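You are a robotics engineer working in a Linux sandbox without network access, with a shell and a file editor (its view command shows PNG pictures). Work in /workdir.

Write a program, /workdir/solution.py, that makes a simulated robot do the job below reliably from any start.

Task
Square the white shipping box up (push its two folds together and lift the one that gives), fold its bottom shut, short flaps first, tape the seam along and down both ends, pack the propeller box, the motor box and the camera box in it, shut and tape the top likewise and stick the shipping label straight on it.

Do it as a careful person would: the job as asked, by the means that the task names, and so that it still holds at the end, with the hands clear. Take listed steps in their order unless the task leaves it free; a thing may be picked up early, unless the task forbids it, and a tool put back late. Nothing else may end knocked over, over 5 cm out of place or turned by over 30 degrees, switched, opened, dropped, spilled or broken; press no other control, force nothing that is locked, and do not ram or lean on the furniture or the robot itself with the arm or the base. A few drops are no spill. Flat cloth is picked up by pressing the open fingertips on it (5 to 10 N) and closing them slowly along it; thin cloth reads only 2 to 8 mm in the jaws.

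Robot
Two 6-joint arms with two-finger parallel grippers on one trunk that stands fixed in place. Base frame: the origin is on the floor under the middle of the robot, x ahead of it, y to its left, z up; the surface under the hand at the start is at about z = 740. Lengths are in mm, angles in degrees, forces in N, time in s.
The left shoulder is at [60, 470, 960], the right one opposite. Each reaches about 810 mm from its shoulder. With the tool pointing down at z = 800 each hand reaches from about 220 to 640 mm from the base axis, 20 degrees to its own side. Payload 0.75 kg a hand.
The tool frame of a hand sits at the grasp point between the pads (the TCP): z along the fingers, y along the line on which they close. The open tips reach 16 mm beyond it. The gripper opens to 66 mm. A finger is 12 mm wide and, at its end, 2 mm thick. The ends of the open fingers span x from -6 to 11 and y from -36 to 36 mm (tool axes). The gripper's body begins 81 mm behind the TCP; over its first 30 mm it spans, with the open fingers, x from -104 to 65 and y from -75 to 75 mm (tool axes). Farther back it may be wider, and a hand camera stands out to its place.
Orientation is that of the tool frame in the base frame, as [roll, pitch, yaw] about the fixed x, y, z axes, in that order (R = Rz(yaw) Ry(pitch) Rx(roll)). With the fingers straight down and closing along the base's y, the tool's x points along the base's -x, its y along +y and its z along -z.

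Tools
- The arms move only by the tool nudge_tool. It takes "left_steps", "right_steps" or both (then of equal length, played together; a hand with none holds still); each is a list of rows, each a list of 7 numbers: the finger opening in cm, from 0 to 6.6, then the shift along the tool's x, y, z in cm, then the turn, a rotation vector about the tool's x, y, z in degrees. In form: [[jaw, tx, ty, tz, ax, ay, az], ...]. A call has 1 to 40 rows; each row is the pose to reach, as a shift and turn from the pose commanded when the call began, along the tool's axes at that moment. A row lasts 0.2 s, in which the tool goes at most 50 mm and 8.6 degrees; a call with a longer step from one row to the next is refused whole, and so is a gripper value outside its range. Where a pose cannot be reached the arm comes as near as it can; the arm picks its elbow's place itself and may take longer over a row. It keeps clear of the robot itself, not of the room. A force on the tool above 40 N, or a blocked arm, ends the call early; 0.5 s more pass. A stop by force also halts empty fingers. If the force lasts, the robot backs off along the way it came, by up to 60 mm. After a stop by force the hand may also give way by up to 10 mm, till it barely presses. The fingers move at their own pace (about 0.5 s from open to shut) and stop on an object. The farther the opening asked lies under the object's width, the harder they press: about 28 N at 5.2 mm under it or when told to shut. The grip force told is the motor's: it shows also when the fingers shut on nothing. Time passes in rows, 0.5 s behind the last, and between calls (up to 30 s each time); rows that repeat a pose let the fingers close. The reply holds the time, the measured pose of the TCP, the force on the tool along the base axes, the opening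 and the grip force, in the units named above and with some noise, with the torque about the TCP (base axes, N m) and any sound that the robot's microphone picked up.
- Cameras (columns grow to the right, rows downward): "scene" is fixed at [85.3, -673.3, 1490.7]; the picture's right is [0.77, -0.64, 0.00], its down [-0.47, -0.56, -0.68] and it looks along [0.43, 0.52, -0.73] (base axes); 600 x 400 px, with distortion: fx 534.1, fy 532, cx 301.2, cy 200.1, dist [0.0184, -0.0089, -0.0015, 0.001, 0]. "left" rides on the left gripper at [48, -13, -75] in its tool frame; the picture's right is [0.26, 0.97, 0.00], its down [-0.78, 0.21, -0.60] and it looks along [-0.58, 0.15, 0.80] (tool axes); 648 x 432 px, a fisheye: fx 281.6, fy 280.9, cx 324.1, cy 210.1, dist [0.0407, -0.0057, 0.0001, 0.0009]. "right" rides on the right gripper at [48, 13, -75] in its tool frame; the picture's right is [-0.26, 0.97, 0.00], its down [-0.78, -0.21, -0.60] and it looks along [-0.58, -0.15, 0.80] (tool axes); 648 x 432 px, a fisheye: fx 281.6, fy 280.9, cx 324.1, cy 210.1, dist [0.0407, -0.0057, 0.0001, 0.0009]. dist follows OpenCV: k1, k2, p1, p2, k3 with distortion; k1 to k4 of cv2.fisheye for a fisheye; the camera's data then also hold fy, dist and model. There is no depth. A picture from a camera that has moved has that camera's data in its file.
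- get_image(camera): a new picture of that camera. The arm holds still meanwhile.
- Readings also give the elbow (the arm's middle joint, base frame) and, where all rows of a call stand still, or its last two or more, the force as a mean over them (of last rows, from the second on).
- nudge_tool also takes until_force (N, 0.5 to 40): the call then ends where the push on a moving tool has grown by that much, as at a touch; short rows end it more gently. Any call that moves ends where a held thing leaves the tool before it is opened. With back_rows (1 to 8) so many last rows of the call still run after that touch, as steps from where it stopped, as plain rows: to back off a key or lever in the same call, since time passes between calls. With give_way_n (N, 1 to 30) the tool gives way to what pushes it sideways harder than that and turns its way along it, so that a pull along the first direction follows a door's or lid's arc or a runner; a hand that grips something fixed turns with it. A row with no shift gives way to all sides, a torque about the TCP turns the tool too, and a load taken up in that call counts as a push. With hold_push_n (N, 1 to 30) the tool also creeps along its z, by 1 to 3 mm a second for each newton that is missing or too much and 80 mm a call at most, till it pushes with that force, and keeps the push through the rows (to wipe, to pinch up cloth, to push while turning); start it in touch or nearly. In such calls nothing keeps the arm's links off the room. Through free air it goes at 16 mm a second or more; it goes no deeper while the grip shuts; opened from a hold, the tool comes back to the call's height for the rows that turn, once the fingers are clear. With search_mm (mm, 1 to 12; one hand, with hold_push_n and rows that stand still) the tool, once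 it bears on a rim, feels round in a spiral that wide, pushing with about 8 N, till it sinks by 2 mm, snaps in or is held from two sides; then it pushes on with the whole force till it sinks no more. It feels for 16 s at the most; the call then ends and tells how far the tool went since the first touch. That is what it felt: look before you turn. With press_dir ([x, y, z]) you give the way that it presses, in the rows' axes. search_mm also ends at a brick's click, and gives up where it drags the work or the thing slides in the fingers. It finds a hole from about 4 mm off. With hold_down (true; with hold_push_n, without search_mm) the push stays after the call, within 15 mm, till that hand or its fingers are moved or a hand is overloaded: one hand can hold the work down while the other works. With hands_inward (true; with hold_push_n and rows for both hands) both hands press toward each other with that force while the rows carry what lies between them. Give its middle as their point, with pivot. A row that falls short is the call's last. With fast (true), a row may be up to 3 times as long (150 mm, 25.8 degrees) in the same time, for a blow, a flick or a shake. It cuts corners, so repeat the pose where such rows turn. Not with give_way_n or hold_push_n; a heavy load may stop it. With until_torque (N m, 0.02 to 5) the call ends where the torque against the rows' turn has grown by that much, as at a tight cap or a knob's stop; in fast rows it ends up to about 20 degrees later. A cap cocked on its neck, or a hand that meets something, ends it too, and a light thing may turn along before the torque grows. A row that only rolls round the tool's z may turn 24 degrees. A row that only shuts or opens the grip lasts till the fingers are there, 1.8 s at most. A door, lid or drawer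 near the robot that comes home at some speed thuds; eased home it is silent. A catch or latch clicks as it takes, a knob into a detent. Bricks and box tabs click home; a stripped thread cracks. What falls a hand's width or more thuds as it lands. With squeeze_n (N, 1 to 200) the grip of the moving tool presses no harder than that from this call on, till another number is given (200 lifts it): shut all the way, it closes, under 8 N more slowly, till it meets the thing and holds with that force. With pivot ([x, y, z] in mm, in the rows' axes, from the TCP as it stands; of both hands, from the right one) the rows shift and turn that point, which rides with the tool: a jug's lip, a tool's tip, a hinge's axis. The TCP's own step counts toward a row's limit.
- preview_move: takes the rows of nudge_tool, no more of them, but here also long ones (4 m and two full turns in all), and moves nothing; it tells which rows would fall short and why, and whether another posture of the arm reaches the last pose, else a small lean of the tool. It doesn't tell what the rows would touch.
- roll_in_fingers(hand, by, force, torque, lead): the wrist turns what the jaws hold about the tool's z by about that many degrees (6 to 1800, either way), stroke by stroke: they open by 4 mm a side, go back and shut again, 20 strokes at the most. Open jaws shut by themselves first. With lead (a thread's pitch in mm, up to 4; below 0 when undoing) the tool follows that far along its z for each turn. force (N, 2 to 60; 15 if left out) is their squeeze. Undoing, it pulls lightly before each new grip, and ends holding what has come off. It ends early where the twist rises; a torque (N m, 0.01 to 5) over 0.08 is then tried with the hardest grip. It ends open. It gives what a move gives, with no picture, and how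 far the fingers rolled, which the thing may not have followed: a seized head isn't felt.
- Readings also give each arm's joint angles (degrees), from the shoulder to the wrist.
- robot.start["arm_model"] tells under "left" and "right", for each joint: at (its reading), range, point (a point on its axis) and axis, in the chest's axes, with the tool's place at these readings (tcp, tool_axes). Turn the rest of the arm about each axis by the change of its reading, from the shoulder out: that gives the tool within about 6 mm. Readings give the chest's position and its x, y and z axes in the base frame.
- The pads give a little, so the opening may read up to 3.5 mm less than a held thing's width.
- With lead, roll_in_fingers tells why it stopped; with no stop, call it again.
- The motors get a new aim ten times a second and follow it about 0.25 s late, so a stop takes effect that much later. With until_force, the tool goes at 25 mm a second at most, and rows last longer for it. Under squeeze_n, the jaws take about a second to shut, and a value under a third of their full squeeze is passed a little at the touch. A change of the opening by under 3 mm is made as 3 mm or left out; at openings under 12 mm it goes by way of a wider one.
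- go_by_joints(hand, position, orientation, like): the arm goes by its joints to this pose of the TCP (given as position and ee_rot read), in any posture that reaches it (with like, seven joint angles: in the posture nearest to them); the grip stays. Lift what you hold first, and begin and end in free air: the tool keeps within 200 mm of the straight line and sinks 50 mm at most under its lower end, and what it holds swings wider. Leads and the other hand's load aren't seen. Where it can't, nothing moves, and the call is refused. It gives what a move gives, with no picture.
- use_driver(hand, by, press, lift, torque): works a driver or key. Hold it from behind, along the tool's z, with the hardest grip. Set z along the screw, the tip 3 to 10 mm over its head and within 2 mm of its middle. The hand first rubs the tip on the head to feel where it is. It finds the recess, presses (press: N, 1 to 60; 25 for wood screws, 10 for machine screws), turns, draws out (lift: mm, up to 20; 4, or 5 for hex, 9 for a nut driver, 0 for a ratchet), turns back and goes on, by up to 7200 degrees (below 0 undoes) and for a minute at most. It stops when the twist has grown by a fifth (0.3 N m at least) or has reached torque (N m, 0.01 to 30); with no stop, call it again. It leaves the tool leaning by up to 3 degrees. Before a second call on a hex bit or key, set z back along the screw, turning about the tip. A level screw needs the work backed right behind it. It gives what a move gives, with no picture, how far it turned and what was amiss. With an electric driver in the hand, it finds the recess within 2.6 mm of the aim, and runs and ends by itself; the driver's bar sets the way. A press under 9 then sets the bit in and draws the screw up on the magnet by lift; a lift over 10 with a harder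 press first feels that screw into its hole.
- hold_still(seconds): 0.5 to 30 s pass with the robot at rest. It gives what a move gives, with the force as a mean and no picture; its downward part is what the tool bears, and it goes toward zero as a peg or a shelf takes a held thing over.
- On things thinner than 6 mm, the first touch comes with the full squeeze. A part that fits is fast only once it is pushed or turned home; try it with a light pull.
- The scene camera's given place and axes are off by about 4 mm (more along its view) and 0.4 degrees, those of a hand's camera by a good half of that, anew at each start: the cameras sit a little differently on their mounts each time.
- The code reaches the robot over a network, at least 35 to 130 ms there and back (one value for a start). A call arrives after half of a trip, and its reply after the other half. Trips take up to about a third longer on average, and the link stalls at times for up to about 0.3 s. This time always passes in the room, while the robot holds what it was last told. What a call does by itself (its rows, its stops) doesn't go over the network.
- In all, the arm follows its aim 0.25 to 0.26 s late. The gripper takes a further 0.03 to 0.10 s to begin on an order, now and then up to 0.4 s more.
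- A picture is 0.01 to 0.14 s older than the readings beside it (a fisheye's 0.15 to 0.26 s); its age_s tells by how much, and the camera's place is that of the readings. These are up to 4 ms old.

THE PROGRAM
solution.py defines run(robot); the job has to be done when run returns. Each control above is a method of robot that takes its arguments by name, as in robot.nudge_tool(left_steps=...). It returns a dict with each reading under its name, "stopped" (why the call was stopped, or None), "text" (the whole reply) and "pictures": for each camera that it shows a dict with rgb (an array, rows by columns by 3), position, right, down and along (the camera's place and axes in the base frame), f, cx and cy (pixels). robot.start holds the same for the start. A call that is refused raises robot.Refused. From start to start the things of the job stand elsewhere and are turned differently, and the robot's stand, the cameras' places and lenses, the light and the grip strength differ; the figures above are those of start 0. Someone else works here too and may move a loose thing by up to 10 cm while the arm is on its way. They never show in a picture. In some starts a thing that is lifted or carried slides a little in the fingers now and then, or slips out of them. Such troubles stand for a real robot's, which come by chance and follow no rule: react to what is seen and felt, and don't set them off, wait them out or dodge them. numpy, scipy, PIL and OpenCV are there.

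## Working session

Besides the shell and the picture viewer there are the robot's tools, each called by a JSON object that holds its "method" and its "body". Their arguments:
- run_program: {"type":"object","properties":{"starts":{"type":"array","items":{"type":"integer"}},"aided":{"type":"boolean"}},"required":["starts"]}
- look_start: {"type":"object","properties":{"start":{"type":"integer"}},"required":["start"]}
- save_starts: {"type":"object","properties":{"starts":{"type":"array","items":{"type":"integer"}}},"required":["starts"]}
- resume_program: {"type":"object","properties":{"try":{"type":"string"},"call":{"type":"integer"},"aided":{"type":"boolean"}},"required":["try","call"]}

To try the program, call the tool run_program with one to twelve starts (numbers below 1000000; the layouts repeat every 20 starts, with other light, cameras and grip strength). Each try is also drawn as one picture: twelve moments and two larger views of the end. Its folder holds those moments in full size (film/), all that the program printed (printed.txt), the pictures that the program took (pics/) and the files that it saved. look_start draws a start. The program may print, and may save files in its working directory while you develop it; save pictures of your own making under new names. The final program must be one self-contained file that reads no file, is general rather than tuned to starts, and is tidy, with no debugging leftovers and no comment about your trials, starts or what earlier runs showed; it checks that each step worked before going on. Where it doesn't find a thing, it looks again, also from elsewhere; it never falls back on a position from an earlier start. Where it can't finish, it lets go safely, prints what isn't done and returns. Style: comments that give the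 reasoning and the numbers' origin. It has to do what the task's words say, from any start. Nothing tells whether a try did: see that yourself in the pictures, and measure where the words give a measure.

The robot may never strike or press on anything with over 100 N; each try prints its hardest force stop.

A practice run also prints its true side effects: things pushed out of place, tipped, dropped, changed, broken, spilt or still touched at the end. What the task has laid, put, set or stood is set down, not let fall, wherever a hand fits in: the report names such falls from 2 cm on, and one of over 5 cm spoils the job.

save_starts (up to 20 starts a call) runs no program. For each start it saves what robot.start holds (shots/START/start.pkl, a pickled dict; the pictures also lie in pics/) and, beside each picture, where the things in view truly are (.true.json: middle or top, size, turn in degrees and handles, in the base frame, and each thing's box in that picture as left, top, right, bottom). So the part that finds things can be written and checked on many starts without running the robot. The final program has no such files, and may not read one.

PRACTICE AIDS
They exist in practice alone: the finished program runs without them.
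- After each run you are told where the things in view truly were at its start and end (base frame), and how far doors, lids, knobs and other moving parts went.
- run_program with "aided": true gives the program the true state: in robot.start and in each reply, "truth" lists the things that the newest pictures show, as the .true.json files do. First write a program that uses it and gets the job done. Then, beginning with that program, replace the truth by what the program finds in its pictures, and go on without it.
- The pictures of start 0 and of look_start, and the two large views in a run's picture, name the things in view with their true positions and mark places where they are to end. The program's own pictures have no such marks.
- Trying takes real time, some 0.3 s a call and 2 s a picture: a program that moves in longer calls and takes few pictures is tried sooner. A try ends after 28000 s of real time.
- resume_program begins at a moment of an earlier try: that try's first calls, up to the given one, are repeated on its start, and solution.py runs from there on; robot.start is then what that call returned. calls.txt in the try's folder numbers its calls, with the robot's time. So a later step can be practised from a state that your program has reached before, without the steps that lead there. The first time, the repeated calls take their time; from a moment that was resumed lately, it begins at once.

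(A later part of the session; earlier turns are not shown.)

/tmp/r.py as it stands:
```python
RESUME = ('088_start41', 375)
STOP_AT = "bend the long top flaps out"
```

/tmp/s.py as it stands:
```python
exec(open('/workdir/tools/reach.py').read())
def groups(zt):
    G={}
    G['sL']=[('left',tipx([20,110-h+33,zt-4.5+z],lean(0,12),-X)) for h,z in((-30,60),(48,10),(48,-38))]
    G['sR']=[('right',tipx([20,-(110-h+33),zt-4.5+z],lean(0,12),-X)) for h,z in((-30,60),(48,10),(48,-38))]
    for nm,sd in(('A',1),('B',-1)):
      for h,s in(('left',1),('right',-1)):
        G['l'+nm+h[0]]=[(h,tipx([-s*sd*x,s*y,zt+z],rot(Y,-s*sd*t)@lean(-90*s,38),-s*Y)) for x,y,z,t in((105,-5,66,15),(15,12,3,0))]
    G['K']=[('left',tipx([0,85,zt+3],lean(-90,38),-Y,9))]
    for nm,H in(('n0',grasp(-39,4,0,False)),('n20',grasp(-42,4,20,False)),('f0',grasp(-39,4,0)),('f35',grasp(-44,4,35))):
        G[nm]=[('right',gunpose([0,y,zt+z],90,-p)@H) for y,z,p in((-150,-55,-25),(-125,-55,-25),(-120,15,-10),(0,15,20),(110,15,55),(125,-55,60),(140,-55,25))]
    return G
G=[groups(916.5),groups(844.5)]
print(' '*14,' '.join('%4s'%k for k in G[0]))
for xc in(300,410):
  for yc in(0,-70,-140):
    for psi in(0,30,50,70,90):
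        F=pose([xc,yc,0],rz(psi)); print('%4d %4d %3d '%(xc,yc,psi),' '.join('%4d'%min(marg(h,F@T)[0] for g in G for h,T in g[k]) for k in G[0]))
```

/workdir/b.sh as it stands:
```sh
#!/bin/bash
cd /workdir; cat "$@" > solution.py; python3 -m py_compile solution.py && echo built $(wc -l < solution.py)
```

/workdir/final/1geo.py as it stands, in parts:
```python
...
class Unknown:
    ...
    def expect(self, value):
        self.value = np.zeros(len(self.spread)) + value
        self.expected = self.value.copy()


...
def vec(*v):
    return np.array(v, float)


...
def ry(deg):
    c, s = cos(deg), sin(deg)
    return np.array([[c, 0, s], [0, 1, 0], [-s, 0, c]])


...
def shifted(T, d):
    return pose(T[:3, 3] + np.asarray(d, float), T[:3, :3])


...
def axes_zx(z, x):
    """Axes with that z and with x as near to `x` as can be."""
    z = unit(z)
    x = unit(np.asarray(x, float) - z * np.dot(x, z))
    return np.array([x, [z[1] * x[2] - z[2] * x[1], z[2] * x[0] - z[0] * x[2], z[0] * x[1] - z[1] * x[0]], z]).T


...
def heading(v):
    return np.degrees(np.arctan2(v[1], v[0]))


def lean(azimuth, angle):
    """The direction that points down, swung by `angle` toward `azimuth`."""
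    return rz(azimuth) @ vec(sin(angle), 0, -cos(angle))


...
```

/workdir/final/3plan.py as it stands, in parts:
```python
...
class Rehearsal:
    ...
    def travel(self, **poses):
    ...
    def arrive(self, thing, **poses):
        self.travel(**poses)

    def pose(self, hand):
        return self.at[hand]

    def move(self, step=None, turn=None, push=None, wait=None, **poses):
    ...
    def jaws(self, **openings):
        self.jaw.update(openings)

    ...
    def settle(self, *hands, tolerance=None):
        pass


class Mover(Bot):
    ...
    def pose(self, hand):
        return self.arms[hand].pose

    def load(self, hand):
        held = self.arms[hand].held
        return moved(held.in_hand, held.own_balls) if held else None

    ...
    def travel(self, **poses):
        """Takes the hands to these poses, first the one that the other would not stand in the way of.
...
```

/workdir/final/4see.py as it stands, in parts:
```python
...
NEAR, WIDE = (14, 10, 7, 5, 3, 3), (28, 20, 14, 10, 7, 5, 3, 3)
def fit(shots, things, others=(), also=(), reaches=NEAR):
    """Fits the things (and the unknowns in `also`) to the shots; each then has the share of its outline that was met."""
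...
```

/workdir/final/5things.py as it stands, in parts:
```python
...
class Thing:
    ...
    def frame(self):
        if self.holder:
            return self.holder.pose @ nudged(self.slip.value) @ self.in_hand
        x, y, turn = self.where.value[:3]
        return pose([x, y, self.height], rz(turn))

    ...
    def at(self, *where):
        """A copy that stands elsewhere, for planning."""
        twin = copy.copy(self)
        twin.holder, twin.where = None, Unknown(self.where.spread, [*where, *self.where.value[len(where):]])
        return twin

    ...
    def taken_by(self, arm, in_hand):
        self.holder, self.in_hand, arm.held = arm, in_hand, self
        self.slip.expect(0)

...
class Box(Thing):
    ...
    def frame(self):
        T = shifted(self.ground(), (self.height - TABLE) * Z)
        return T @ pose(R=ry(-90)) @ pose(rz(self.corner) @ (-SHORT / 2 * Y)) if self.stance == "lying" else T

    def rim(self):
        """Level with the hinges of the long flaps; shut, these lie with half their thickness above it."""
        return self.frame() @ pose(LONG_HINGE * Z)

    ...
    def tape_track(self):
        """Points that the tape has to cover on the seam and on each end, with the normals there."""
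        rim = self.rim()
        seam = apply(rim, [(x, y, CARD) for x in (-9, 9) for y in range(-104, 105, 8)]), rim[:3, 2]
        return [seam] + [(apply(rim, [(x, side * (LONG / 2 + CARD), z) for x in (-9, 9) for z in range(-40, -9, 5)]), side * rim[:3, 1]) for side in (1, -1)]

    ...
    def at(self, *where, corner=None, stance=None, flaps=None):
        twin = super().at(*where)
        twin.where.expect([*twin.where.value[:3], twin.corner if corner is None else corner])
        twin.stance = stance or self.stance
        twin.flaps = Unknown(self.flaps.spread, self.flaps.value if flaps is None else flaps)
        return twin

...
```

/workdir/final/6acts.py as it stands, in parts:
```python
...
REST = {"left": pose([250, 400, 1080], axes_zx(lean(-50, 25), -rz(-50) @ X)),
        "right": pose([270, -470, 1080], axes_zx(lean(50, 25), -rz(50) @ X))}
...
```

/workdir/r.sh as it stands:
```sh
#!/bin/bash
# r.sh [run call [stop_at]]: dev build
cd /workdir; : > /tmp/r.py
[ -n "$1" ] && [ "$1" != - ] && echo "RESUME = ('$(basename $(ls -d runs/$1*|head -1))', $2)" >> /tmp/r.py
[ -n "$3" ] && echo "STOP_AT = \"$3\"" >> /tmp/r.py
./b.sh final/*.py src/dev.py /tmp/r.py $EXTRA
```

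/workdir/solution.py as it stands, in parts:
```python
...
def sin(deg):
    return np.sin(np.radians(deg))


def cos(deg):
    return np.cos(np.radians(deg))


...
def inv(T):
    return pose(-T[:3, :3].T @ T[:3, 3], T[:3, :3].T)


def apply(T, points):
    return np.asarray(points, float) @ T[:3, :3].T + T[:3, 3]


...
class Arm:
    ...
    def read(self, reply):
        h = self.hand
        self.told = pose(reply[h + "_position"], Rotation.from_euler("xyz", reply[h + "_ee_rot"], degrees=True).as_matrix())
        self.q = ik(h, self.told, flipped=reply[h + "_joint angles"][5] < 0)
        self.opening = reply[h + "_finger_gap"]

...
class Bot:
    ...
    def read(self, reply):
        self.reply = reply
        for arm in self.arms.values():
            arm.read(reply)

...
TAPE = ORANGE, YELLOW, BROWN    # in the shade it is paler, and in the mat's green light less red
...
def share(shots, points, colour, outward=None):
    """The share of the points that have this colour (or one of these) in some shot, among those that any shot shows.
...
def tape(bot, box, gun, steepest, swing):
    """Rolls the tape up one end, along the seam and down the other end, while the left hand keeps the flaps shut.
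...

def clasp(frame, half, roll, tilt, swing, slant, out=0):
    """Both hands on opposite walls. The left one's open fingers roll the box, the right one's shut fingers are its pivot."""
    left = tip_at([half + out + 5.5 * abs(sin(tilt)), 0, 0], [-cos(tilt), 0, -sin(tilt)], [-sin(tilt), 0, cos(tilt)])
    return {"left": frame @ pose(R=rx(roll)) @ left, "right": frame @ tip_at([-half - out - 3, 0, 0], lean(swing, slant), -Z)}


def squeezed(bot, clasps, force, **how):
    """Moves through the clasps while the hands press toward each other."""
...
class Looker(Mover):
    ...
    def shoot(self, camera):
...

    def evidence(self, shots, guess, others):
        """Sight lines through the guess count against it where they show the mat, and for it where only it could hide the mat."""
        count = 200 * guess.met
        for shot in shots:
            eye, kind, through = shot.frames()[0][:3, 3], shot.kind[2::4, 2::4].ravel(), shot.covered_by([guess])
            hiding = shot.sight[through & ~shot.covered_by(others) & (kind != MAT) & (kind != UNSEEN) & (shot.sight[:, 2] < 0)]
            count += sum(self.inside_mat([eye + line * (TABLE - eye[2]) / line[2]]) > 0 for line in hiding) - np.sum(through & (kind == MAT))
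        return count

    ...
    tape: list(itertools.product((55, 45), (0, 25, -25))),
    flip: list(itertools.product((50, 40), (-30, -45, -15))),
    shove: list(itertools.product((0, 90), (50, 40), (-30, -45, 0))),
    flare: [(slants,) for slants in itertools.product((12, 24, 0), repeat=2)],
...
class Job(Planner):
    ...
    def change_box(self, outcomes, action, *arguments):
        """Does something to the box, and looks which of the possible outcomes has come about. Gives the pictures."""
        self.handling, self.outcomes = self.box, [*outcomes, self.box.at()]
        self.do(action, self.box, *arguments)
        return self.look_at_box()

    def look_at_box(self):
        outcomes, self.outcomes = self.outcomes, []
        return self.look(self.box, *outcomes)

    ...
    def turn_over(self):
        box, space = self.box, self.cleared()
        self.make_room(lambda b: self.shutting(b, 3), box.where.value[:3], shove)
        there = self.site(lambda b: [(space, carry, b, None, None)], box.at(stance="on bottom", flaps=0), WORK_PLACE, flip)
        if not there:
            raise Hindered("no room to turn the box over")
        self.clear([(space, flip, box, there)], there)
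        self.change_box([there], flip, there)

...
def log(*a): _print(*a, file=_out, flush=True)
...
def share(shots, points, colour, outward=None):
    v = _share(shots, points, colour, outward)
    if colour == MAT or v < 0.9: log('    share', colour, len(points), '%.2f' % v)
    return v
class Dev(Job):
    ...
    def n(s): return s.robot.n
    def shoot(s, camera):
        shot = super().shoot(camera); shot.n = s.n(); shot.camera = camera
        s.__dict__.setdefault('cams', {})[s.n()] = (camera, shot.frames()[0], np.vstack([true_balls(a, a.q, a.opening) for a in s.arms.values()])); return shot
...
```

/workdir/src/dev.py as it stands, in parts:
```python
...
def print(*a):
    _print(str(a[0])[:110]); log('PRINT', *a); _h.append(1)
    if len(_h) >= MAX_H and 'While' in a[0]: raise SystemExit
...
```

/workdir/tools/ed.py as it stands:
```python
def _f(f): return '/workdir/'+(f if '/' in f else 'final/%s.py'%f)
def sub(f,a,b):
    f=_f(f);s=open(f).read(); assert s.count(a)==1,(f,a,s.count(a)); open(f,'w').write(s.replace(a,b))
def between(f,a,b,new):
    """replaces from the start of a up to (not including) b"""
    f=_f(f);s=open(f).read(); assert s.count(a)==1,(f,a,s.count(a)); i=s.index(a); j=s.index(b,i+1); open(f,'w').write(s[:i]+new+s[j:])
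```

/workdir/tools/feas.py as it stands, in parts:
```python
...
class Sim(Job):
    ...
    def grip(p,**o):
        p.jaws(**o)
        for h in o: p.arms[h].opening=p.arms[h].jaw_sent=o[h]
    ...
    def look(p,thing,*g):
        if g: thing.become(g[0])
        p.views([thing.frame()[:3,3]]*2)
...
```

View /workdir/v/m.png

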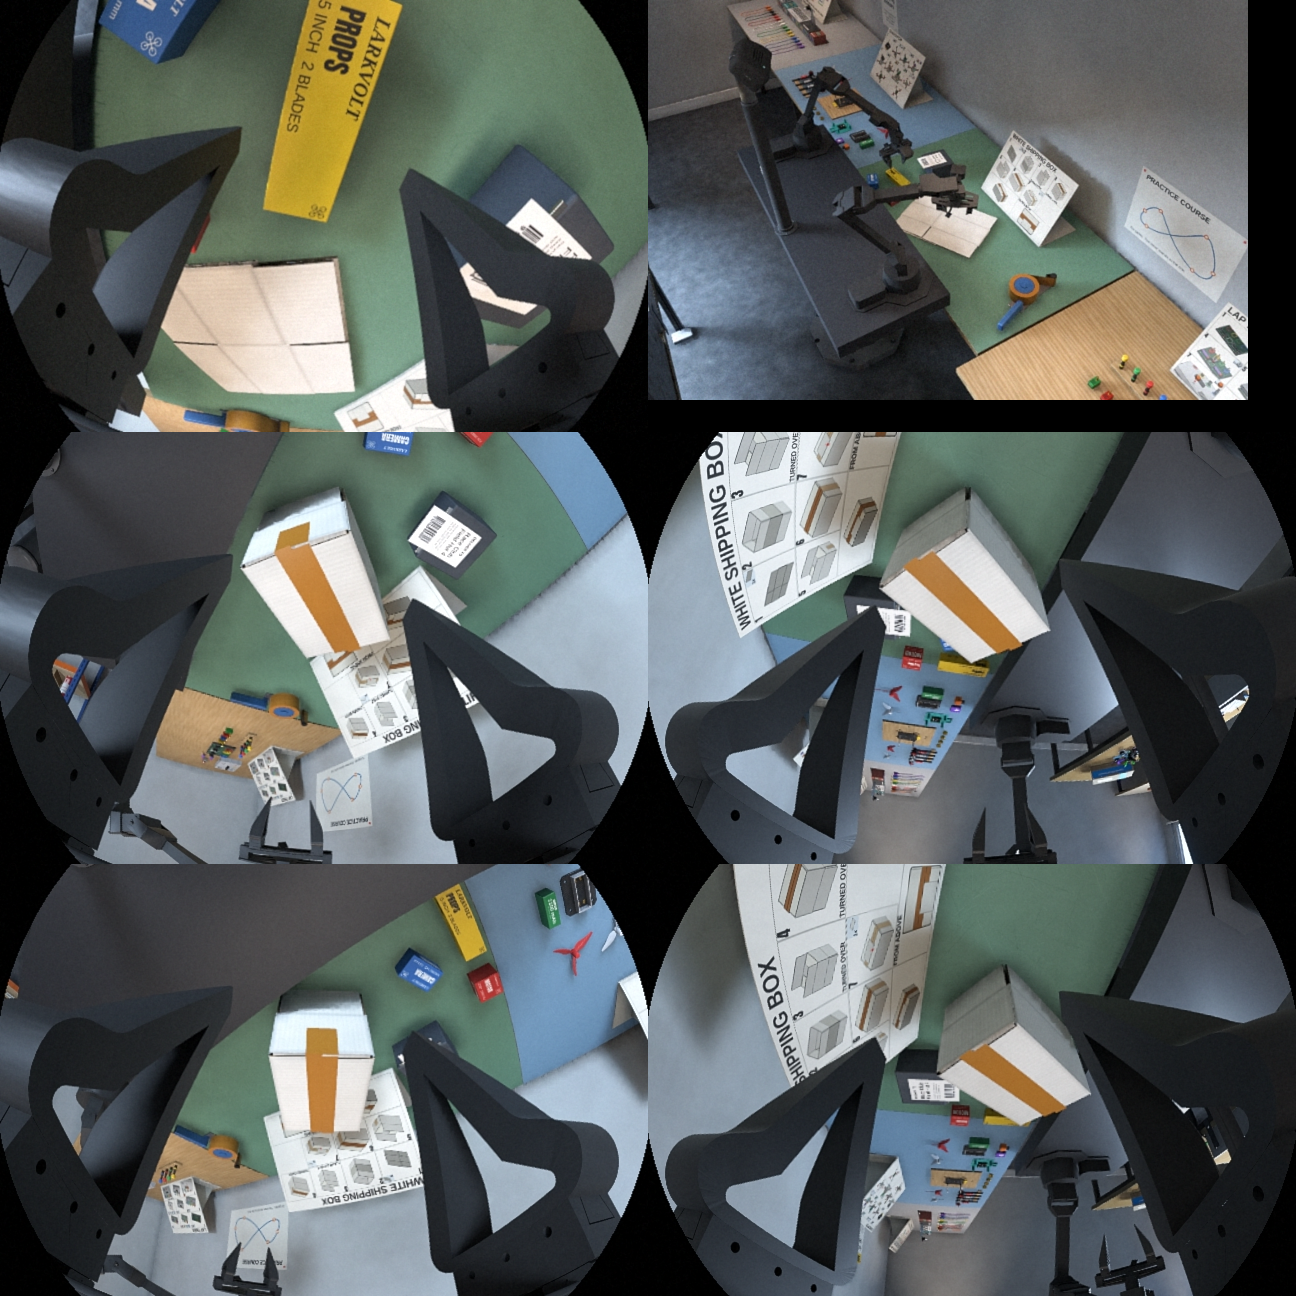

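```bash
cd /workdir; cat > /tmp/e.py <<'EOF'
exec(open('/workdir/tools/ed.py').read())
sub('8plan','''    flip: list(itertools.product((50, 40), (-30, -45, -15))),
    shove: list(itertools.product((0, 90), (50, 40), (-30, -45, 0))),''','''    flip: list(itertools.product((50, 40), (-30, -45, -15))),
    shove: list(itertools.product((0, 90), (50, 40), (-30, -45, 0))),''')
sub('6acts','''def clasp(frame, half, roll, tilt, swing, slant, out=0):
    """Both hands on opposite walls. The left one's open fingers roll the box, the right one's shut fingers are its pivot."""
''','''def clasp(frame, half, roll, tilt, swing, slant, out=0):
    """Both hands on opposite walls. The left one's open fingers roll the box, the right one's shut fingers are its pivot.

    Shut fingers form a wedge. Unless they meet the wall at 37 degrees or more, their side touches it and twists the box.
    """
    slant = max(slant, np.degrees(np.arcsin(sin(37) / cos(swing))))
''')
sub('9job','''    def look_at_box(self):''','''    def evidence(self, shots, guess, others):
        """Either way up the box has the same outline, but a seam that is known to be taped has to show its tape."""
        taped = isinstance(guess, Box) and guess.stance in self.taped
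        return super().evidence(shots, guess, others) + (1000 * (share(shots, guess.tape_track()[0][0], TAPE) - 0.4) if taped else 0)

    def look_at_box(self):''')
sub('9job','''        self.change_box([there], flip, there)''','''        self.change_box([there, box.at(*there.where.value[:3])], flip, there)''')
EOF
python3 /tmp/e.py
cat > src/watch_tape.py <<'EOF'


_do, _move = Dev.do, Dev.move
def do_(s, action, thing, *a, **k):
    s.watching = action.__name__ == 'tape'
    try: _do(s, action, thing, *a, **k)
    finally: s.watching = False
def move_(s, **k):
    r = _move(s, **k)
    if getattr(s, 'watching', False) and 'right' in k:
        a = s.arms['right']; B = inv(s.box.rim()); at = lambda T: apply(B @ T @ s.gun.in_hand, s.gun.tip)
        extra = ''
        if at(a.goal)[1] < PIC_Y:
            s.shoot('scene'); s.shoot('right'); s.shoot('left'); tr = s.robot.truth
            g = tr.get('blue tape gun'); b = tr.get('white shipping box')
            extra = 'gun %s %s %s d%s box %s %s %s' % (g['centre'], g.get('yaw'), g.get('tilt'), (s.gun.frame()[:3, 3] - g['centre']).round(), b['centre'], b.get('yaw'), b.get('tilt'))
        log('    w', s.n(), 'goal', at(a.goal).round(), 'at', at(a.pose), 'F', (B[:3, :3] @ s.reply['right_force']).round(), s.robot.heard, extra); s.robot.heard = []
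    return r
PIC_Y = -100
Dev.do, Dev.move = do_, move_
EOF
EXTRA="src/watch_tape.py" ./r.sh 088_start42 301 ; echo 'MAX_H=1
def note(s): raise SystemExit
Dev.note_if_taped=note' >> solution.py; sed -n 1,231p final/5things.py
```

```text
built 2360


# ---------------------------------------------------------------------------------------------------------------
# The things of the job. Their sizes were measured in the pictures.


def cuboid(size, centre=(0, 0, 0)):
    return np.array(list(itertools.product((-0.5, 0.5), repeat=3))) * size + centre


class Thing:
    """A rigid thing, on the table (`where` holds x, y and its turn) or in a hand (`slip` is how it has slid there).

    `shapes` are its coloured solids, `own_blocks` the room that it takes, `levels` the heights and colours by which it is
    sought, within `region` and `turns`.
    """

    mass, middle, tip, width, shaded = 0.05, np.zeros(3), np.zeros(3), 0.0, False

    def __init__(self, name):
        self.name, self.holder, self.in_hand, self.met, self.packed = name, None, None, 0.0, False
        # Jaws fix a thing along their own y; it slides across that and turns about it.
        self.where, self.slip = Unknown([60, 60, 30]), Unknown([6, 1.5, 6, 2, 8, 2])

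    @property
    def unknowns(self):
        return [self.slip if self.holder else self.where]

    def frame(self):
        if self.holder:
            return self.holder.pose @ nudged(self.slip.value) @ self.in_hand
        x, y, turn = self.where.value[:3]
        return pose([x, y, self.height], rz(turn))

    def frames(self):
        return [self.frame()] * len(self.shapes)

    def solids(self):
        return [(apply(T, corners), colour) for T, (corners, colour) in zip(self.frames(), self.shapes)]

    def blocks(self):
        return [(self.frame() @ T, half) for T, half in self.own_blocks]

    def own_balls(self):
        return fill(self.own_blocks)

    def at(self, *where):
        """A copy that stands elsewhere, for planning."""
        twin = copy.copy(self)
        twin.holder, twin.where = None, Unknown(self.where.spread, [*where, *self.where.value[len(where):]])
        return twin

    def become(self, twin):
        self.where.expect(twin.where.value)

    def taken_by(self, arm, in_hand):
        self.holder, self.in_hand, arm.held = arm, in_hand, self
        self.slip.expect(0)

    def set_free(self):
        T = self.frame()
        self.where.expect([*T[:2, 3], heading(T[:, 0])])
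        self.holder.held = self.holder = None


class Ware(Thing):
    """One of the three small boxes.

    Its slot: x, y and turn in the shipping box, the roll that keeps the hand off the near flap, and how far from its
    middle it is held. The hand fits in only with its rail along the box, so the wares lie crosswise; and they keep to
    the middle, where the short flaps do not reach when they are creased.
    """

    region, turns = ((160, 700), (-250, 450)), np.arange(-90, 90, 5)

    def __init__(self, name, size, colour, slot):
        super().__init__(name)
        self.slot = slot
        self.size, self.width, self.height = vec(*size), size[1], TABLE + size[2] / 2
        self.shapes, self.own_blocks = [(cuboid(size), colour)], [block([0, 0, 0], size)]
        self.levels = [(TABLE + size[2] - 8, colour)]


class Gun(Thing):
    """The tape gun as it lies: x from the handle to the head, z across the roll. Its tip is the roller's axis."""

    mass, middle, tip, width = 0.45, vec(22, -3, 0), vec(137.5, -52, 0), 21.0
    height, levels = TABLE + 29, [(TABLE + 50, ORANGE), (TABLE + 40, BLUE)]
    region, turns = ((250, 680), (-750, -300)), np.arange(-45, 61, 4)
    roll, hub = (np.array([rz(a) @ [r, 0, z] for a in range(0, 360, 10) for z in zs]) + [35, 7, 0] for r, zs in ((54, (-24, 24)), (35.6, (26.2, 26.3))))
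    handle = np.vstack([cuboid(size, [-89, -17, 0]) for size in ([127, 21, 26], [123, 11, 36])])
    own_blocks = [block([35, 7, 0], [108, 56, 56], rz(a)) for a in (0, 60, 120)] + [
        block([-89, -17, 0], [127, 22, 36]), block([113, -35, 0], [85, 28, 56], rz(-35)), block([-25, 0, -26], [50, 50, 6])]

    @property
    def shapes(self):
        """A hand that has its camera on the side of the head sees the hub, whose outline is the clearest."""
        return [(self.hub, BLUE)] if self.holder and self.in_hand[0, 0] > 0 else [(self.roll, ORANGE), (self.handle, BLUE)]


class Label(Thing):
    """The label on its feeder: x points from its free end, which overhangs by 24 mm, to the end that sticks."""

    mass, height, levels = 0.0, TABLE + 75, [(TABLE + 75, WHITE)]
    region, turns = ((330, 750), (-80, 360)), np.arange(-60, 61, 4)
    shapes, own_blocks = [(cuboid([114, 76, 0.2]), WHITE)], [block([0, 0, 0], [114, 76, 4])]


class Feeder(Thing):
    """It is placed by the label on it."""

    height, shapes, own_blocks = TABLE + 37.5, [], [block([26, 0, 0], [118, 120, 75])]


class Leaflet(Thing):
    """It stands like a roof, with the ridge along y."""

    height, levels = TABLE, [(TABLE + 5, WHITE), (TABLE + 60, WHITE)]
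    region, turns = ((560, 920), (-420, 60)), np.arange(-30, 31, 3)
    shapes = [(np.array([[x, y, z] for y in (-210, 210) for x, z in ((-96.5, 0), (96.5, 0), (0, 265))]), WHITE)]
    own_blocks = [block([side * 43.5, 0, 131], [10, 420, 282], ry(-side * 20)) for side in (1, -1)]


LONG, SHORT, CARD, FLAP = 220.0, 150.0, 3.5, 75.0    # inside
LONG_HINGE, SHORT_HINGE = 50.5, 46.5                 # from the walls' middle: the short flaps fold under the long ones
HINGES = (SHORT_HINGE, SHORT_HINGE, LONG_HINGE, LONG_HINGE)


class Box(Thing):
    """The shipping box. Its y runs along the long walls, its z along the tube, toward the flaps that are worked on.

    `where` also holds the corner angle (0 flat, 90 square), `flaps` the angles (0 upright, 90 shut) of those flaps at
    +y, -y, +x and -x. It lies on the long wall at -x, stands on its open top flaps, or stands on its shut bottom.
    """

    region = (200, 600), (-330, 100)
    shapes = [(part, WHITE) for length, hinge in zip((SHORT, SHORT, LONG, LONG), HINGES) for part in (
        cuboid([CARD, length, 2 * hinge], [CARD / 2, 0, 0]), *[cuboid([CARD, length - 6, FLAP], [0, 0, FLAP / 2])] * 2)]

    def __init__(self):
        super().__init__("shipping box")
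        self.where, self.flaps = Unknown([60, 60, 30, 10], [0, 0, 0, 2]), Unknown([3] * 4)
        self.stance = "lying"

    @property
    def unknowns(self):
        return [self.where] if self.stance == "lying" else [self.where, self.flaps]

    @property
    def height(self):
        return TABLE + {"lying": CARD, "on flaps": LONG_HINGE + FLAP, "on bottom": LONG_HINGE + CARD / 2}[self.stance]

    @property
    def turns(self):
        return np.arange(-45, 46 if self.stance == "lying" else 135, 3)

    @property
    def shaded(self):
        return self.stance != "lying"

    @property
    def levels(self):
        return [(self.height + dz, WHITE) for dz in ((3 + SHORT / 2 * sin(self.corner - 2),) if self.stance == "lying" else (-40, 40))]

    @property
    def corner(self):
        return self.where.value[3]

    def ground(self):
        """On the table, under the middle of the tube or, while it lies, of the wall that it lies on."""
        x, y, turn = self.where.value[:3]
        return pose([x, y, TABLE], rz(turn))

    def frame(self):
        T = shifted(self.ground(), (self.height - TABLE) * Z)
        return T @ pose(R=ry(-90)) @ pose(rz(self.corner) @ (-SHORT / 2 * Y)) if self.stance == "lying" else T

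    def rim(self):
        """Level with the hinges of the long flaps; shut, these lie with half their thickness above it."""
        return self.frame() @ pose(LONG_HINGE * Z)

    def frames(self):
        middle, across = self.frame(), rz(self.corner) @ -Y
        walls = [pose(LONG / 2 * Y, rz(self.corner)), pose(-LONG / 2 * Y, rz(self.corner + 180)),
                 pose(SHORT / 2 * across), pose(-SHORT / 2 * across, rz(180))]
        below = rx(180) @ ry(-90 * (self.stance == "on bottom"))
        return [middle @ wall @ part for wall, hinge, angle in zip(walls, HINGES, self.flaps.value) for part in (
            np.eye(4), pose([CARD / 2, 0, hinge], ry(-angle)), pose([CARD / 2, 0, -hinge], below))]

    def blocks(self):
        return [(T @ pose(corners.mean(axis=0)), np.ptp(corners, axis=0) / 2) for T, (corners, _) in zip(self.frames(), self.shapes)]

    def balls(self):
        return np.vstack([moved(T, balls) for T, balls in zip(self.frames(), PANEL_BALLS)])

    def inner_points(self):
        """Points on the walls, well inside their edges."""
        spots = np.array([(CARD / 2, y, z) for y in np.linspace(-1, 1, 9) for z in np.linspace(-42, 42, 5)])
        return np.vstack([apply(T, spots * [1, length / 2 - 6, 1]) for T, length in zip(self.frames()[::3], (SHORT, SHORT, LONG, LONG))])

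    def floor_points(self):
        """Points inside the upright box, level with the tops of the wares."""
        return apply(self.ground(), [(x, y, 36) for x in range(-70, 71, 7) for y in range(-105, 106, 7)])

    def tape_track(self):
        """Points that the tape has to cover on the seam and on each end, with the normals there."""
        rim = self.rim()
        seam = apply(rim, [(x, y, CARD) for x in (-9, 9) for y in range(-104, 105, 8)]), rim[:3, 2]
        return [seam] + [(apply(rim, [(x, side * (LONG / 2 + CARD), z) for x in (-9, 9) for z in range(-40, -9, 5)]), side * rim[:3, 1]) for side in (1, -1)]

    def footing(self):
        """The corners on which it rests."""
        if self.stance == "lying":
            return apply(self.ground(), cuboid([2 * LONG_HINGE, LONG + SHORT, 0], [0, -SHORT / 2, 0]))
        return np.vstack([apply(T, [[0, -LONG / 2, 0], [0, LONG / 2, 0]]) for T in self.frames()[6::3]])

    def at(self, *where, corner=None, stance=None, flaps=None):
        twin = super().at(*where)
        twin.where.expect([*twin.where.value[:3], twin.corner if corner is None else corner])
        twin.stance = stance or self.stance
        twin.flaps = Unknown(self.flaps.spread, self.flaps.value if flaps is None else flaps)
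        return twin

    def become(self, twin):
        super().become(twin)
        self.stance = twin.stance
        self.flaps.expect(twin.flaps.value)


PANEL_BALLS = [fill([block(corners.mean(axis=0), np.ptp(corners, axis=0))]) for corners, _ in Box.shapes]
```

{"method": "resume_program", "body": {"try": "088_start42", "call": 301, "aided": true}}

```text
start 42: the program ran to its end; ended at 687 s after 95 calls; force stops 0; side effects: none; picture: runs/090_start42/film.png
truly, at the start (base frame, mm): white shipping box middle [327.0, -126.0, 742.0], turned -94.0 degrees; propeller box middle [381.0, 81.0, 755.0], turned -83.0 degrees; white shipping box inside top [283.0, -123.0, 818.0], turned -94.0 degrees; motor box middle [258.0, 96.0, 760.0], turned -87.0 degrees; camera box middle [317.0, 213.0, 757.0], turned -154.0 degrees; shipping label middle [489.0, 138.0, 815.0], turned -85.0 degrees; white shipping box left wall middle [330.0, -91.0, 748.0], turned to 2.0 degrees (shut 90.0, open 0.0); white shipping box left top flap middle [415.0, -97.0, 748.0], turned to 0.0 degrees (shut 90.0, open 0.0); white shipping box left bottom flap middle [245.0, -85.0, 748.0], turned to 0.0 degrees (shut 90.0, open 0.0); white shipping box front top flap middle [416.0, -133.0, 742.0], turned to 0.0 degrees (shut 90.0, open 0.0); white shipping box front bottom flap middle [239.0, -120.0, 742.0], turned to 0.0 degrees (shut 90.0, open 0.0); white shipping box back wall middle [317.0, -276.0, 751.0], turned to 178.0 degrees (shut 90.0, open 0.0); white shipping box back top flap middle [406.0, -282.0, 751.0], turned to 0.0 degrees (shut 90.0, open 0.0); white shipping box back bottom flap middle [228.0, -270.0, 751.0], turned to 0.0 degrees (shut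 90.0, open 0.0); white shipping box right wall middle [315.0, -311.0, 744.0], turned to 2.0 degrees (shut 90.0, open 0.0); white shipping box right top flap middle [399.0, -317.0, 744.0], turned to -0.0 degrees (shut 90.0, open 0.0)
truly, at the end (base frame, mm): white shipping box middle [294.0, -89.0, 866.0], turned -38.0 degrees; propeller box middle [271.0, 320.0, 755.0], turned 0.0 degrees; white shipping box inside top [341.0, -28.0, 911.0], turned -38.0 degrees; motor box middle [415.0, 321.0, 760.0], turned 0.0 degrees; camera box middle [317.0, 213.0, 757.0], turned -154.0 degrees; shipping label middle [489.0, 138.0, 815.0], turned -85.0 degrees; white shipping box left bottom flap middle [284.0, 14.0, 913.0], turned to 90.2 degrees (shut 90.0, open 0.0); white shipping box right bottom flap middle [403.0, -74.0, 912.0], turned to 92.2 degrees (shut 90.0, open 0.0); white shipping box left wall middle [255.0, 38.0, 866.0], turned to 87.4 degrees (shut 90.0, open 0.0); white shipping box front bottom flap middle [317.0, -59.0, 917.0], turned to 90.2 degrees (shut 90.0, open 0.0); white shipping box right wall middle [432.0, -98.0, 866.0], turned to 87.4 degrees (shut 90.0, open 0.0); white shipping box back bottom flap middle [370.0, -2.0, 917.0], turned to 90.2 degrees (shut 90.0, open 0.0); white shipping box back wall middle [393.0, 29.0, 866.0], turned to 92.6 degrees (shut 90.0, open 0.0); white shipping box left top flap middle [255.0, 38.0, 782.0], turned to -0.0 degrees (shut 90.0, open 0.0); leaflet middle [612.0, -175.0, 873.0], turned -96.0 degrees; white shipping box right top flap middle [432.0, -99.0, 782.0], turned to -0.0 degrees (shut 90.0, open 0.0)
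truly, parts that move: white shipping box left wall turns from 90 (shut) to 0 (open) degrees: 2 at the start, 2 to 130.6 on the way, 87.4 at the end; white shipping box left top flap turns from 90 (shut) to 0 (open) degrees: 0 at the start, 0 to 0 on the way, -0 at the end; white shipping box left bottom flap turns from 90 (shut) to 0 (open) degrees: 0 at the start, -0.3 to 155.6 on the way, 90.2 at the end; white shipping box front top flap turns from 90 (shut) to 0 (open) degrees: 0 at the start, -0.3 to 2.4 on the way, 1.1 at the end; white shipping box front bottom flap turns from 90 (shut) to 0 (open) degrees: 0 at the start, -0.9 to 90.3 on the way, 90.2 at the end; white shipping box back wall turns from 90 (shut) to 0 (open) degrees: 178 at the start, 49.4 to 178 on the way, 92.6 at the end; white shipping box back top flap turns from 90 (shut) to 0 (open) degrees: 0 at the start, -1.2 to 1.1 on the way, -1.2 at the end; white shipping box back bottom flap turns from 90 (shut) to 0 (open) degrees: 0 at the start, -0.9 to 90.4 on the way, 90.2 at the end
```

```bash
cd /workdir; sed -E 's/ +/ /g' $(ls -d runs/* | tail -1)/out.txt | cut -c1-220
```

```text
STEP 301 tape the bottom t=0 cpu=0
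 301 pick tape g room 31 ()
 315 tape shippi room 24 (55, 0)
 w 332 goal [ -0. -150. -42.] at [ -0.1 -149.1 -43.3] F [15. -6. -3.] [] gun [522.0, -163.0, 999.0] 120.0 93 d[-7. -2. -0.] box [293.0, -90.0, 866.0] -38.0 90
 w 338 goal [ 0. -133. -42.] at [ 0.4 -133.7 -40.8] F [12. -8. -4.] [] gun [509.0, -154.0, 1002.0] 117.0 94 d[-7. -2. -0.] box [293.0, -90.0, 866.0] -38.0 90
 w 342 goal [ -0. -121. -42.] at [ 0.3 -120.3 -41.9] F [13. -9. -2.] [] gun [498.0, -146.0, 1001.0] 112.0 94 d[-7. -2. -0.] box [293.0, -90.0, 866.0] -38.0 90
 w 346 goal [ 0. -120. -0.] at [ 1. -118. 5.1] F [ 0. -5. -11.] [] gun [488.0, -137.0, 1055.0] 70.0 95 d[-8. -2. -1.] box [293.0, -90.0, 866.0] -38.0 90
 w 350 goal [ -0. -120. 16.] at [ 1.9 -109.4 17.6] F [ 1. -1. -10.] [] gun [459.0, -114.0, 1077.0] -11.0 95 d[-7. -3. -1.] box [293.0, -90.0, 866.0] -38.0 90
 w 354 goal [ -0. -110. 16.] at [ 0.3 -109. 16.8] F [12. -3. -2.] [] gun [442.0, -103.0, 1080.0] -23.0 95 d[-7. -2. -1.] box [293.0, -90.0, 866.0] -38.0 90
 w 358 goal [ -0. -105. 12.] at [ -1.6 -113.2 11.9] F [ 1. -5. 3.] [] gun [438.0, -100.0, 1076.0] -27.0 94 d[-6. -2. -1.] box [293.0, -90.0, 866.0] -38.0 90
 w 359 goal [ 0. -62. 12.] at [ 0.1 -58.9 13.5] F [-9. -4. -1.] ['359:rip'] 
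 w 363 goal [-0. 85. 11.] at [-1.4 87.2 12.6] F [-9. -9. -2.] ['363:rip, rip, rip, rip'] 
 w 364 goal [ -0. 104. 8.] at [ -4. 107.5 0.7] F [-10. -13. -4.] ['364:rip'] 
 w 365 goal [ -0. 108. 8.] at [ -3. 108.5 1.5] F [-11. -13. -4.] [] 
 w 366 goal [ 0. 112. 8.] at [ -3.2 111.7 2.4] F [-11. -15. -4.] [] 
 w 367 goal [ 0. 116. 8.] at [ -3.7 115. 2.6] F [-12. -14. -3.] [] 
 w 368 goal [ 0. 120. 8.] at [ -3.4 119.2 2.6] F [-12. -14. -3.] [] 
 w 369 goal [ 0. 124. 8.] at [ -3.6 123.3 2.6] F [-10. -15. -3.] [] 
 w 370 goal [ 0. 128. 8.] at [ -4. 127.4 2.7] F [-11. -15. -2.] [] 
 w 371 goal [ -0. 132. 8.] at [ -4.9 135. -4. ] F [-11. -14. -6.] [] 
 w 372 goal [ -0. 136. 8.] at [ -3.8 140.5 -5.6] F [-11. -16. -7.] [] 
 w 373 goal [ 0. 130. -1.] at [ -0.3 131.8 -2. ] F [14. 18. -4.] [] 
 w 374 goal [ 0. 121. -2.] at [ 1.8 120.9 -2.3] F [13. 21. -4.] ['374:rip'] 
 w 375 goal [ 0. 115. -48.] at [ -1.4 115.7 -53.5] F [2. 8. 1.] ['375:rip'] 
 w 376 goal [ 0. 132. -48.] at [ -1.4 132.2 -48.5] F [-11. -14. -4.] [] 
 w 377 goal [ 0. 130. -20.] at [ -1.4 129.3 -19.6] F [ -0. -1. -11.] [] 
 w 378 goal [ 0. 134. 30.] at [ 0.8 134.4 32.4] F [ 7. 9. -5.] [] 
 w 379 goal [ -0. 134. 110.] at [ -2. 134.5 110.6] F [ -1. -0. -11.] ['379:snap'] 
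 380 put tape g room 34 ()
 396 look on flaps [338.7 -29.8 52.1 87.4] fl [90. 90. 90. 89.] met 0.85 | off [-5.1 0.7 -0.5] yaw -38.0 tilt 90 BB=90 BW=93 FB=90 LB=90 LW=87 RB=92 RW=87
END 396 t=687 cpu=3
```

```bash
cd /workdir; grep -h "heard\| tape [.#+]" runs/088_start40/out.txt runs/085*/out.txt runs/069*/out.txt | sed -E 's/ +/ /g' | cut -c1-200; sed -E 's/ +/ /g' runs/088_start40/out.txt | cut -c1-150 | grep -v "^STEP\|look\| tape [.#+]\|heard"; python3 - <<'EOF'
import pickle
d=pickle.load(open('/workdir/shots/10/start.pkl','rb'));print(list(d))
EOF
grep -h "gun.*tilt\|grip" runs/088_start4[24]/out.txt | sed -E 's/ +/ /g' | head -12 | cut -c1-170
```

```text
 heard 293:rip 294:rip 297:rip 298:rip 302:rip, rip, rip, rip 303:rip, rip 311:rip 312:rip, rip 316:snap
 tape ############... ############... ##################################### facing 0.67 -0.47
 heard 588:rip 589:rip 590:rip 592:rip 593:rip 597:rip, rip, rip, rip 598:rip 605:rip 606:rip, rip, snap, rip 610:snap
 tape ############### ############### ##################################### facing 0.67 -0.47
 heard 564:rip 565:rip, rip 569:rip 573:rip, rip, rip, rip 574:rip 580:rip 581:rip, rip, snap, rip 585:snap
 tape ############### ############### ##################################### facing 0.67 -0.47
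 heard 283:rip, rip 285:rip 287:rip 291:rip, rip, rip, rip, rip 293:rip 299:rip 300:rip 301:rip 305:snap
 heard 298:rip 302:rip, rip 303:rip 306:rip, rip, rip, rip, rip 307:rip 309:rip 315:rip 320:snap
 heard 369:rip, rip 373:rip, rip, rip 377:rip, rip, rip, rip, rip 379:rip 391:snap
 heard 445:rip, rip 449:rip, rip 453:rip, rip, rip, rip, rip 455:rip 460:rip 466:snap
 heard 516:rip, rip 520:rip, rip 524:rip, rip, rip, rip, rip 532:snap, rip 539:snap
 heard 608:rip, rip 612:rip, rip 616:rip, rip, rip, rip, rip 618:rip 630:snap
 survey 0.88 0.86 0.77 0.80 0.75 0.81 [ 441.7 -164.3 -8.5 2.2] [-0.1 0.3 -0. 0.5 -0. 3. ] [-0.2 -0.2 -0.5 0.5 0.4 -4.1]
 51 pick tape g room 60 ()
 63 put tape g room 67 ()
 82 pick propel room 10 ()
 95 put propel room 18 ()
 103 pick camera room 6 ()
 116 put camera room 16 ()
 126 slide shippi room 20 ((-45, 40, -30, 0), (0, 0, 1)) [ 393. -177. 0.8 2.2]
 146 open_up shippi room 10 ()
 166 stand_up shippi room 12 (1,) [333. -87. 10. 48.6]
 182 carry shippi room 23 ((0, 0),) [326.1 -97.3 10.1 90. ]
 203 carry shippi room 24 ((0, 0),) [360. -45. 48. 88.5]
 223 crease shippi room 32 ((12, 12),)
 242 fold shippi room 39 ((35, 35),)
 260 pick tape g room 34 ()
 274 tape shippi room 24 (55, 0)
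 317 put tape g room 33 ()
 344 flip shippi room 15 (50, -30) [333. -45. 75. 87.5]
 365 carry shippi room 20 ((0, 0),) [360. -18. 48. 92.6]
 385 flare shippi room 32 ((12, 12),)
 402 pick propel room 18 ()
 413 hold propeller box [276.4 281. 752.5] 0.9 met 0.81 | off [ 2.4 2. -2.5] yaw -179.0 tilt 0 moved [ 2.9 -0.2 -4.2] [-0.1 -0.5 -0.3]
 414 stow shippi room 23 ()
 415 hold propeller box [278.3 280.6 833. ] 1.2 met 0.85 | off [ 5.3 1.6 -3. ] yaw -179.0 tilt 0 moved [ 4.5 -0.5 -5.6] [ 0.2 -1. -0.1]
 share 2 651 0.14
 435 pick motor room 8 ()
 446 stow shippi room 18 ()
 447 hold motor box [262.3 160. 839.6] -43.9 met 0.78 | off [-1.7 0. -1.4] yaw 47.0 tilt 0 moved [ 0. -3.5 -1. ] [30.8 1.5 84.1]
 share 3 651 0.26
 468 pick camera room 32 ()
 482 stow shippi room 40 ()
 share 4 651 0.11
 500 carry shippi room 32 ((0, 0),) [386.6 -62.5 54.6 92.5]
 520 crease shippi room 32 ((12, 12),)
 call 530 STOP stopped in row 2 (right hand): the held thing left the tool; the commanded pose is now the measured []
 541 fold shippi room 39 ((35, 35),)
 560 pick tape g room 33 ()
 571 tape shippi room 5 (55, 0)
 584 hold tape gun [ 566. -196.8 924.4] 145.9 met 0.40 | off [-1. 0.2 -1.6] yaw 129.0 tilt 93 moved [0. 0. 0.] [0. 0. 0.]
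 611 put tape g room 37 ()
 637 peel label room 20 ()
 648 hold label [502.5 117.5 922. ] 12.8 met 0.21 | off [-3.5 0.5 -1. ] yaw -77.0 tilt 33 moved [0. 0. 0.] [0. 0. 0.]
 648 stick shippi room 34 (-30,)
 649 hold label [501.9 116.6 922.4] 12.6 met 0.22 | off [-3.1 0.6 -1.6] yaw -78.0 tilt 33 moved [0. 0. 0.] [0. 0. 0.]
 share (5, 2, 8) 18 0.00
 695 pick tape g room 79 ()
 706 put tape g room 79 ()
 707 hold tape gun [ 395.1 -694.5 837.4] 21.7 met 0.52 | off [-1.9 0.5 -7.6] yaw 22.0 tilt 3 moved [ 0.2 -0.3 -4.1] [-0.3 -6.2 1.2]
PRINT The box is packed, taped and labelled.
END 723 t=1327 cpu=148
['stopped', 'text', 't', 'left_position', 'left_ee_rot', 'left_force', 'left_moment', 'left_finger_gap', 'left_grip_force', 'left_joint angles', 'left_elbow', 'right_position', 'right_ee_rot', 'right_force', 'right_moment', 'right_finger_gap', 'right_grip_force', 'right_joint angles', 'right_elbow', 'chest position', 'chest axes', 'pictures', 'arm_model']
 72 hold tape gun [ 344.4 -556.5 841.1] 16.8 met 0.64 | off [-6.6 -1.5 -2.9] yaw 17.0 tilt 5 moved [-0. 0.5 -2. ] [-0.5 -5.8 1.1]
 74 hold tape gun [ 478. -639.5 836.8] -0.1 met 0.32 | off [-7. -2.5 -3.2] yaw 0.0 tilt 0 moved [0. 0. 0.] [0. 0. 0.]
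 87 look tape gun [ 479. -637.2 769. ] 1.1 met -1.00 | off [-8. -1.2 0. ] yaw 0.0 tilt 0
 357 hold tape gun [ 218.1 59.9 1163.7] -47.0 met 0.69 | off [-3.9 -1.1 0.7] yaw -38.0 tilt 91 moved [-3.2 -1. -3.2] [ 0.3 -3.6 -3.9]
 411 look tape gun [ 479.2 -637.7 769. ] 5.7 met -1.00 | off [-6.8 -0.7 0. ] yaw 5.0 tilt 0
 475 hold tape gun [ 222. 57.5 1166.6] -47.7 met 0.68 | off [-4. -0.5 0.6] yaw -39.0 tilt 91 moved [-2.2 -1. -3.1] [ 0.1 -3.8 -3.4]
 478 hold tape gun [ 475.1 -636. 837.9] 8.1 met 0.61 | off [-9.9 -5. 1.9] yaw 10.0 tilt 7 moved [-0.6 0.9 3.8] [1. 4.2 3.3]
 560 hold tape gun [ 476.1 -637.5 835.8] 8.1 met 0.65 | off [-9.9 -5.5 2.8] yaw 10.0 tilt 8 moved [0. 0.8 3.9] [1. 5.4 3.5]
 645 hold tape gun [ 227.2 55.5 1169.5] -18.9 met 0.65 | off [-5.8 -1.5 1.5] yaw -15.0 tilt 98 moved [-2.8 -0.8 0.8] [ 1.3 7.7 -1.4]
 648 hold tape gun [ 477. -639.9 832.9] 7.4 met 0.69 | off [-12. -4.9 2.9] yaw 9.0 tilt 11 moved [-0.3 0.5 4.1] [-0.6 9.3 1.5]
 62 hold tape gun [ 562.9 -545.7 847.6] -3.7 met 0.48 | off [ 3.9 1.3 17.6] yaw -3.0 tilt 26 moved [0. 0. 0.] [0. 0. 0.]
 64 hold tape gun [ 442.5 -698.7 841.2] 10.0 met 0.42 | off [ 3.5 3.3 18.2] yaw 11.0 tilt 23 moved [0. 0. 0.] [0. 0. 0.]
```

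```bash
cd /workdir; cat src/scan_gun.py; sed -n 1,193p final/1geo.py | grep -n "^def \|^[A-Z_, ]* = " 
```

```text
def scan(s):
    gun = s.gun; home = gun.frame(); s.travel(left=REST['left'])
    def tr():
        s.shoot('right'); g = s.robot.truth['blue tape gun']; return np.array(g['centre'], float), g.get('tilt'), np.array(g['handles'][0], float)
    for x, z, slant, sign in SCAN:
        grasp = pose([x, -17, z], axes_zx(lean(0, slant), sign * X))
        def above(height): return dict(right=shifted(gun.frame() @ grasp, height * Z))
        s.jaws(right=39); s.arrive(gun, **above(75))
        for height in (45, 0):
            s.move(**above(height), step=10); s.settle('right')
        G = gun.frame(); rel = (inv(G) @ s.pose('right'))[:3, 3]; c0 = tr()[0]
        s.grip(right=0); gap0, f0 = s.arms['right'].opening, s.reply['right_grip_force']
        gun.taken_by(s.arms['right'], inv(grasp)); out = []
        try:
            for height in (25, 50, 50):
                s.move(right=shifted(G @ grasp, height * Z), step=12, wait=3); c, tilt, h = tr(); out.append('%s/%.0f' % (tilt, c[2] - c0[2]))
            s.move(right=shifted(home @ grasp, 8 * Z), step=10)
        except Hindered as e: out.append('LOST'); s.move(right=shifted(G @ grasp, 40 * Z))
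        s.arms['right'].held = gun.holder = None
        if 'LOST' not in out: s.move(right=home @ grasp, step=3)
        s.grip(right=39); s.move(right=shifted(home @ grasp, 75 * Z), step=15)
        log((x, z, slant, sign), 'rel', rel, 'off', G[:3, 3] - c0, 'gap', gap0, 'F', f0, *out)
        shot = s.shoot('right'); gun.where.expect([*home[:2, 3], heading(home[:, 0])]); fit([shot], [gun], reaches=WIDE)
        if gun.met < 0.5: s.look(gun)
    raise SystemExit
Dev.tape_seam = scan
15:X, Y, Z = np.eye(3)
16:HANDS = ("left", "right")
17:TABLE = 740.0
44:def vec(*v):
48:def unit(v):
53:def sin(deg):
57:def cos(deg):
61:def rx(deg):
66:def ry(deg):
71:def rz(deg):
76:def rotv(v):
81:def logr(R):
85:def pose(p=(0, 0, 0), R=None):
86:    T = np.eye(4)
93:def nudged(v):
98:def shifted(T, d):
102:def inv(T):
106:def apply(T, points):
110:def axes_zx(z, x):
117:def blend(A, B, s):
121:def gap(A, B):
127:def wrap(angle, period=360.0):
131:def heading(v):
135:def lean(azimuth, angle):
140:def tip_at(point, z, x, across=3.5):
142:    R = axes_zx(z, x)
150:SHOULDER = {"left": vec(60, 470, 960), "right": vec(60, -470, 960)}
151:MIRROR = {"left": vec(-1, 1, 1, -1, 1, -1), "right": np.ones(6)}
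152:UPPER, FORE, HAND = vec(59.55, 0, 300), 300.0, 199.7
154:Q_MIN, Q_MAX = vec(-120, -95, 22, -168, 8, -168), vec(120, 68, 168, 168, 121, 168)
157:def other(hand):
161:def chain(hand, q):
175:def fk(hand, q):
179:def ik(hand, T, flipped=False):
188:    W = (rz(q1) @ ry(q2 + q3)).T @ T[:3, :3]
192:    V = (rz(q4) @ ry(q5)).T @ W
```

```bash
cd /workdir; cat > src/scan_gun2.py <<'EOF'


def scan(s):
    gun = s.gun; home = gun.frame(); s.travel(left=REST['left'])
    def tr():
        s.shoot('right'); g = s.robot.truth['blue tape gun']; return np.array(g['centre'], float), g.get('tilt')
    HEAD = vec(149, 0, -28)
    for x, z, slant, sign, top in SCAN:
        grasp = pose([x, -17, z], axes_zx(lean(0, slant), sign * X))
        def above(height): return dict(right=shifted(gun.frame() @ grasp, height * Z))
        s.jaws(right=39); s.arrive(gun, **above(75))
        for height in (45, 0):
            s.move(**above(height), step=10); s.settle('right')
        G = gun.frame(); rel = (inv(G) @ s.pose('right'))[:3, 3]; c0 = tr()[0]
        def tipped(a, up=0): return shifted(G @ pose(HEAD, ry(a)) @ pose(-HEAD) @ grasp, up * Z)
        s.grip(right=0); gap0, f0 = s.arms['right'].opening, s.reply['right_grip_force']
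        gun.taken_by(s.arms['right'], inv(grasp)); out = []
        def note(name):
            c, tilt = tr(); T = s.gun.frame(); out.append('%s:%s/%.0f' % (name, tilt, np.degrees(np.arccos(min(1, T[2, 2])))))
        try:
            s.move(right=[tipped(a) for a in np.linspace(0, top, 8)], step=12, turn=4); note('piv')
            s.move(right=tipped(top, 40), step=10, wait=5); note('up')
            for a in range(top - 10, -1, -10):
                s.move(right=tipped(a, 40), step=12, turn=3, wait=5); note(a)
            s.move(right=tipped(0, 8), step=10)
        except Hindered as e: out.append('LOST'); s.move(right=shifted(G @ grasp, 40 * Z))
        s.arms['right'].held = gun.holder = None
        if 'LOST' not in out: s.move(right=G @ grasp, step=3)
        s.grip(right=39); s.move(right=shifted(G @ grasp, 75 * Z), step=15)
        log((x, z, slant, sign), 'rel', rel, 'off', G[:3, 3] - c0, 'gap', gap0, 'F', f0, *out)
        shot = s.shoot('right'); gun.where.expect([*G[:2, 3], heading(G[:, 0])]); fit([shot], [gun], reaches=WIDE)
        if gun.met < 0.5: s.look(gun)
    raise SystemExit
Dev.tape_seam = scan
SCAN = [(-44, 4, 35, 1, 50), (-44, 8, 35, 1, 40), (-44, 0, 35, 1, 40), (-44, 12, 35, 1, 40), (-40, 4, 35, 1, 40), (-40, 4, 20, 1, 40),(-44, -4, 35, 1, 40)]
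EOF
EXTRA="src/scan_gun2.py" ./r.sh 088_start44 258
```

```text
built 2375
```

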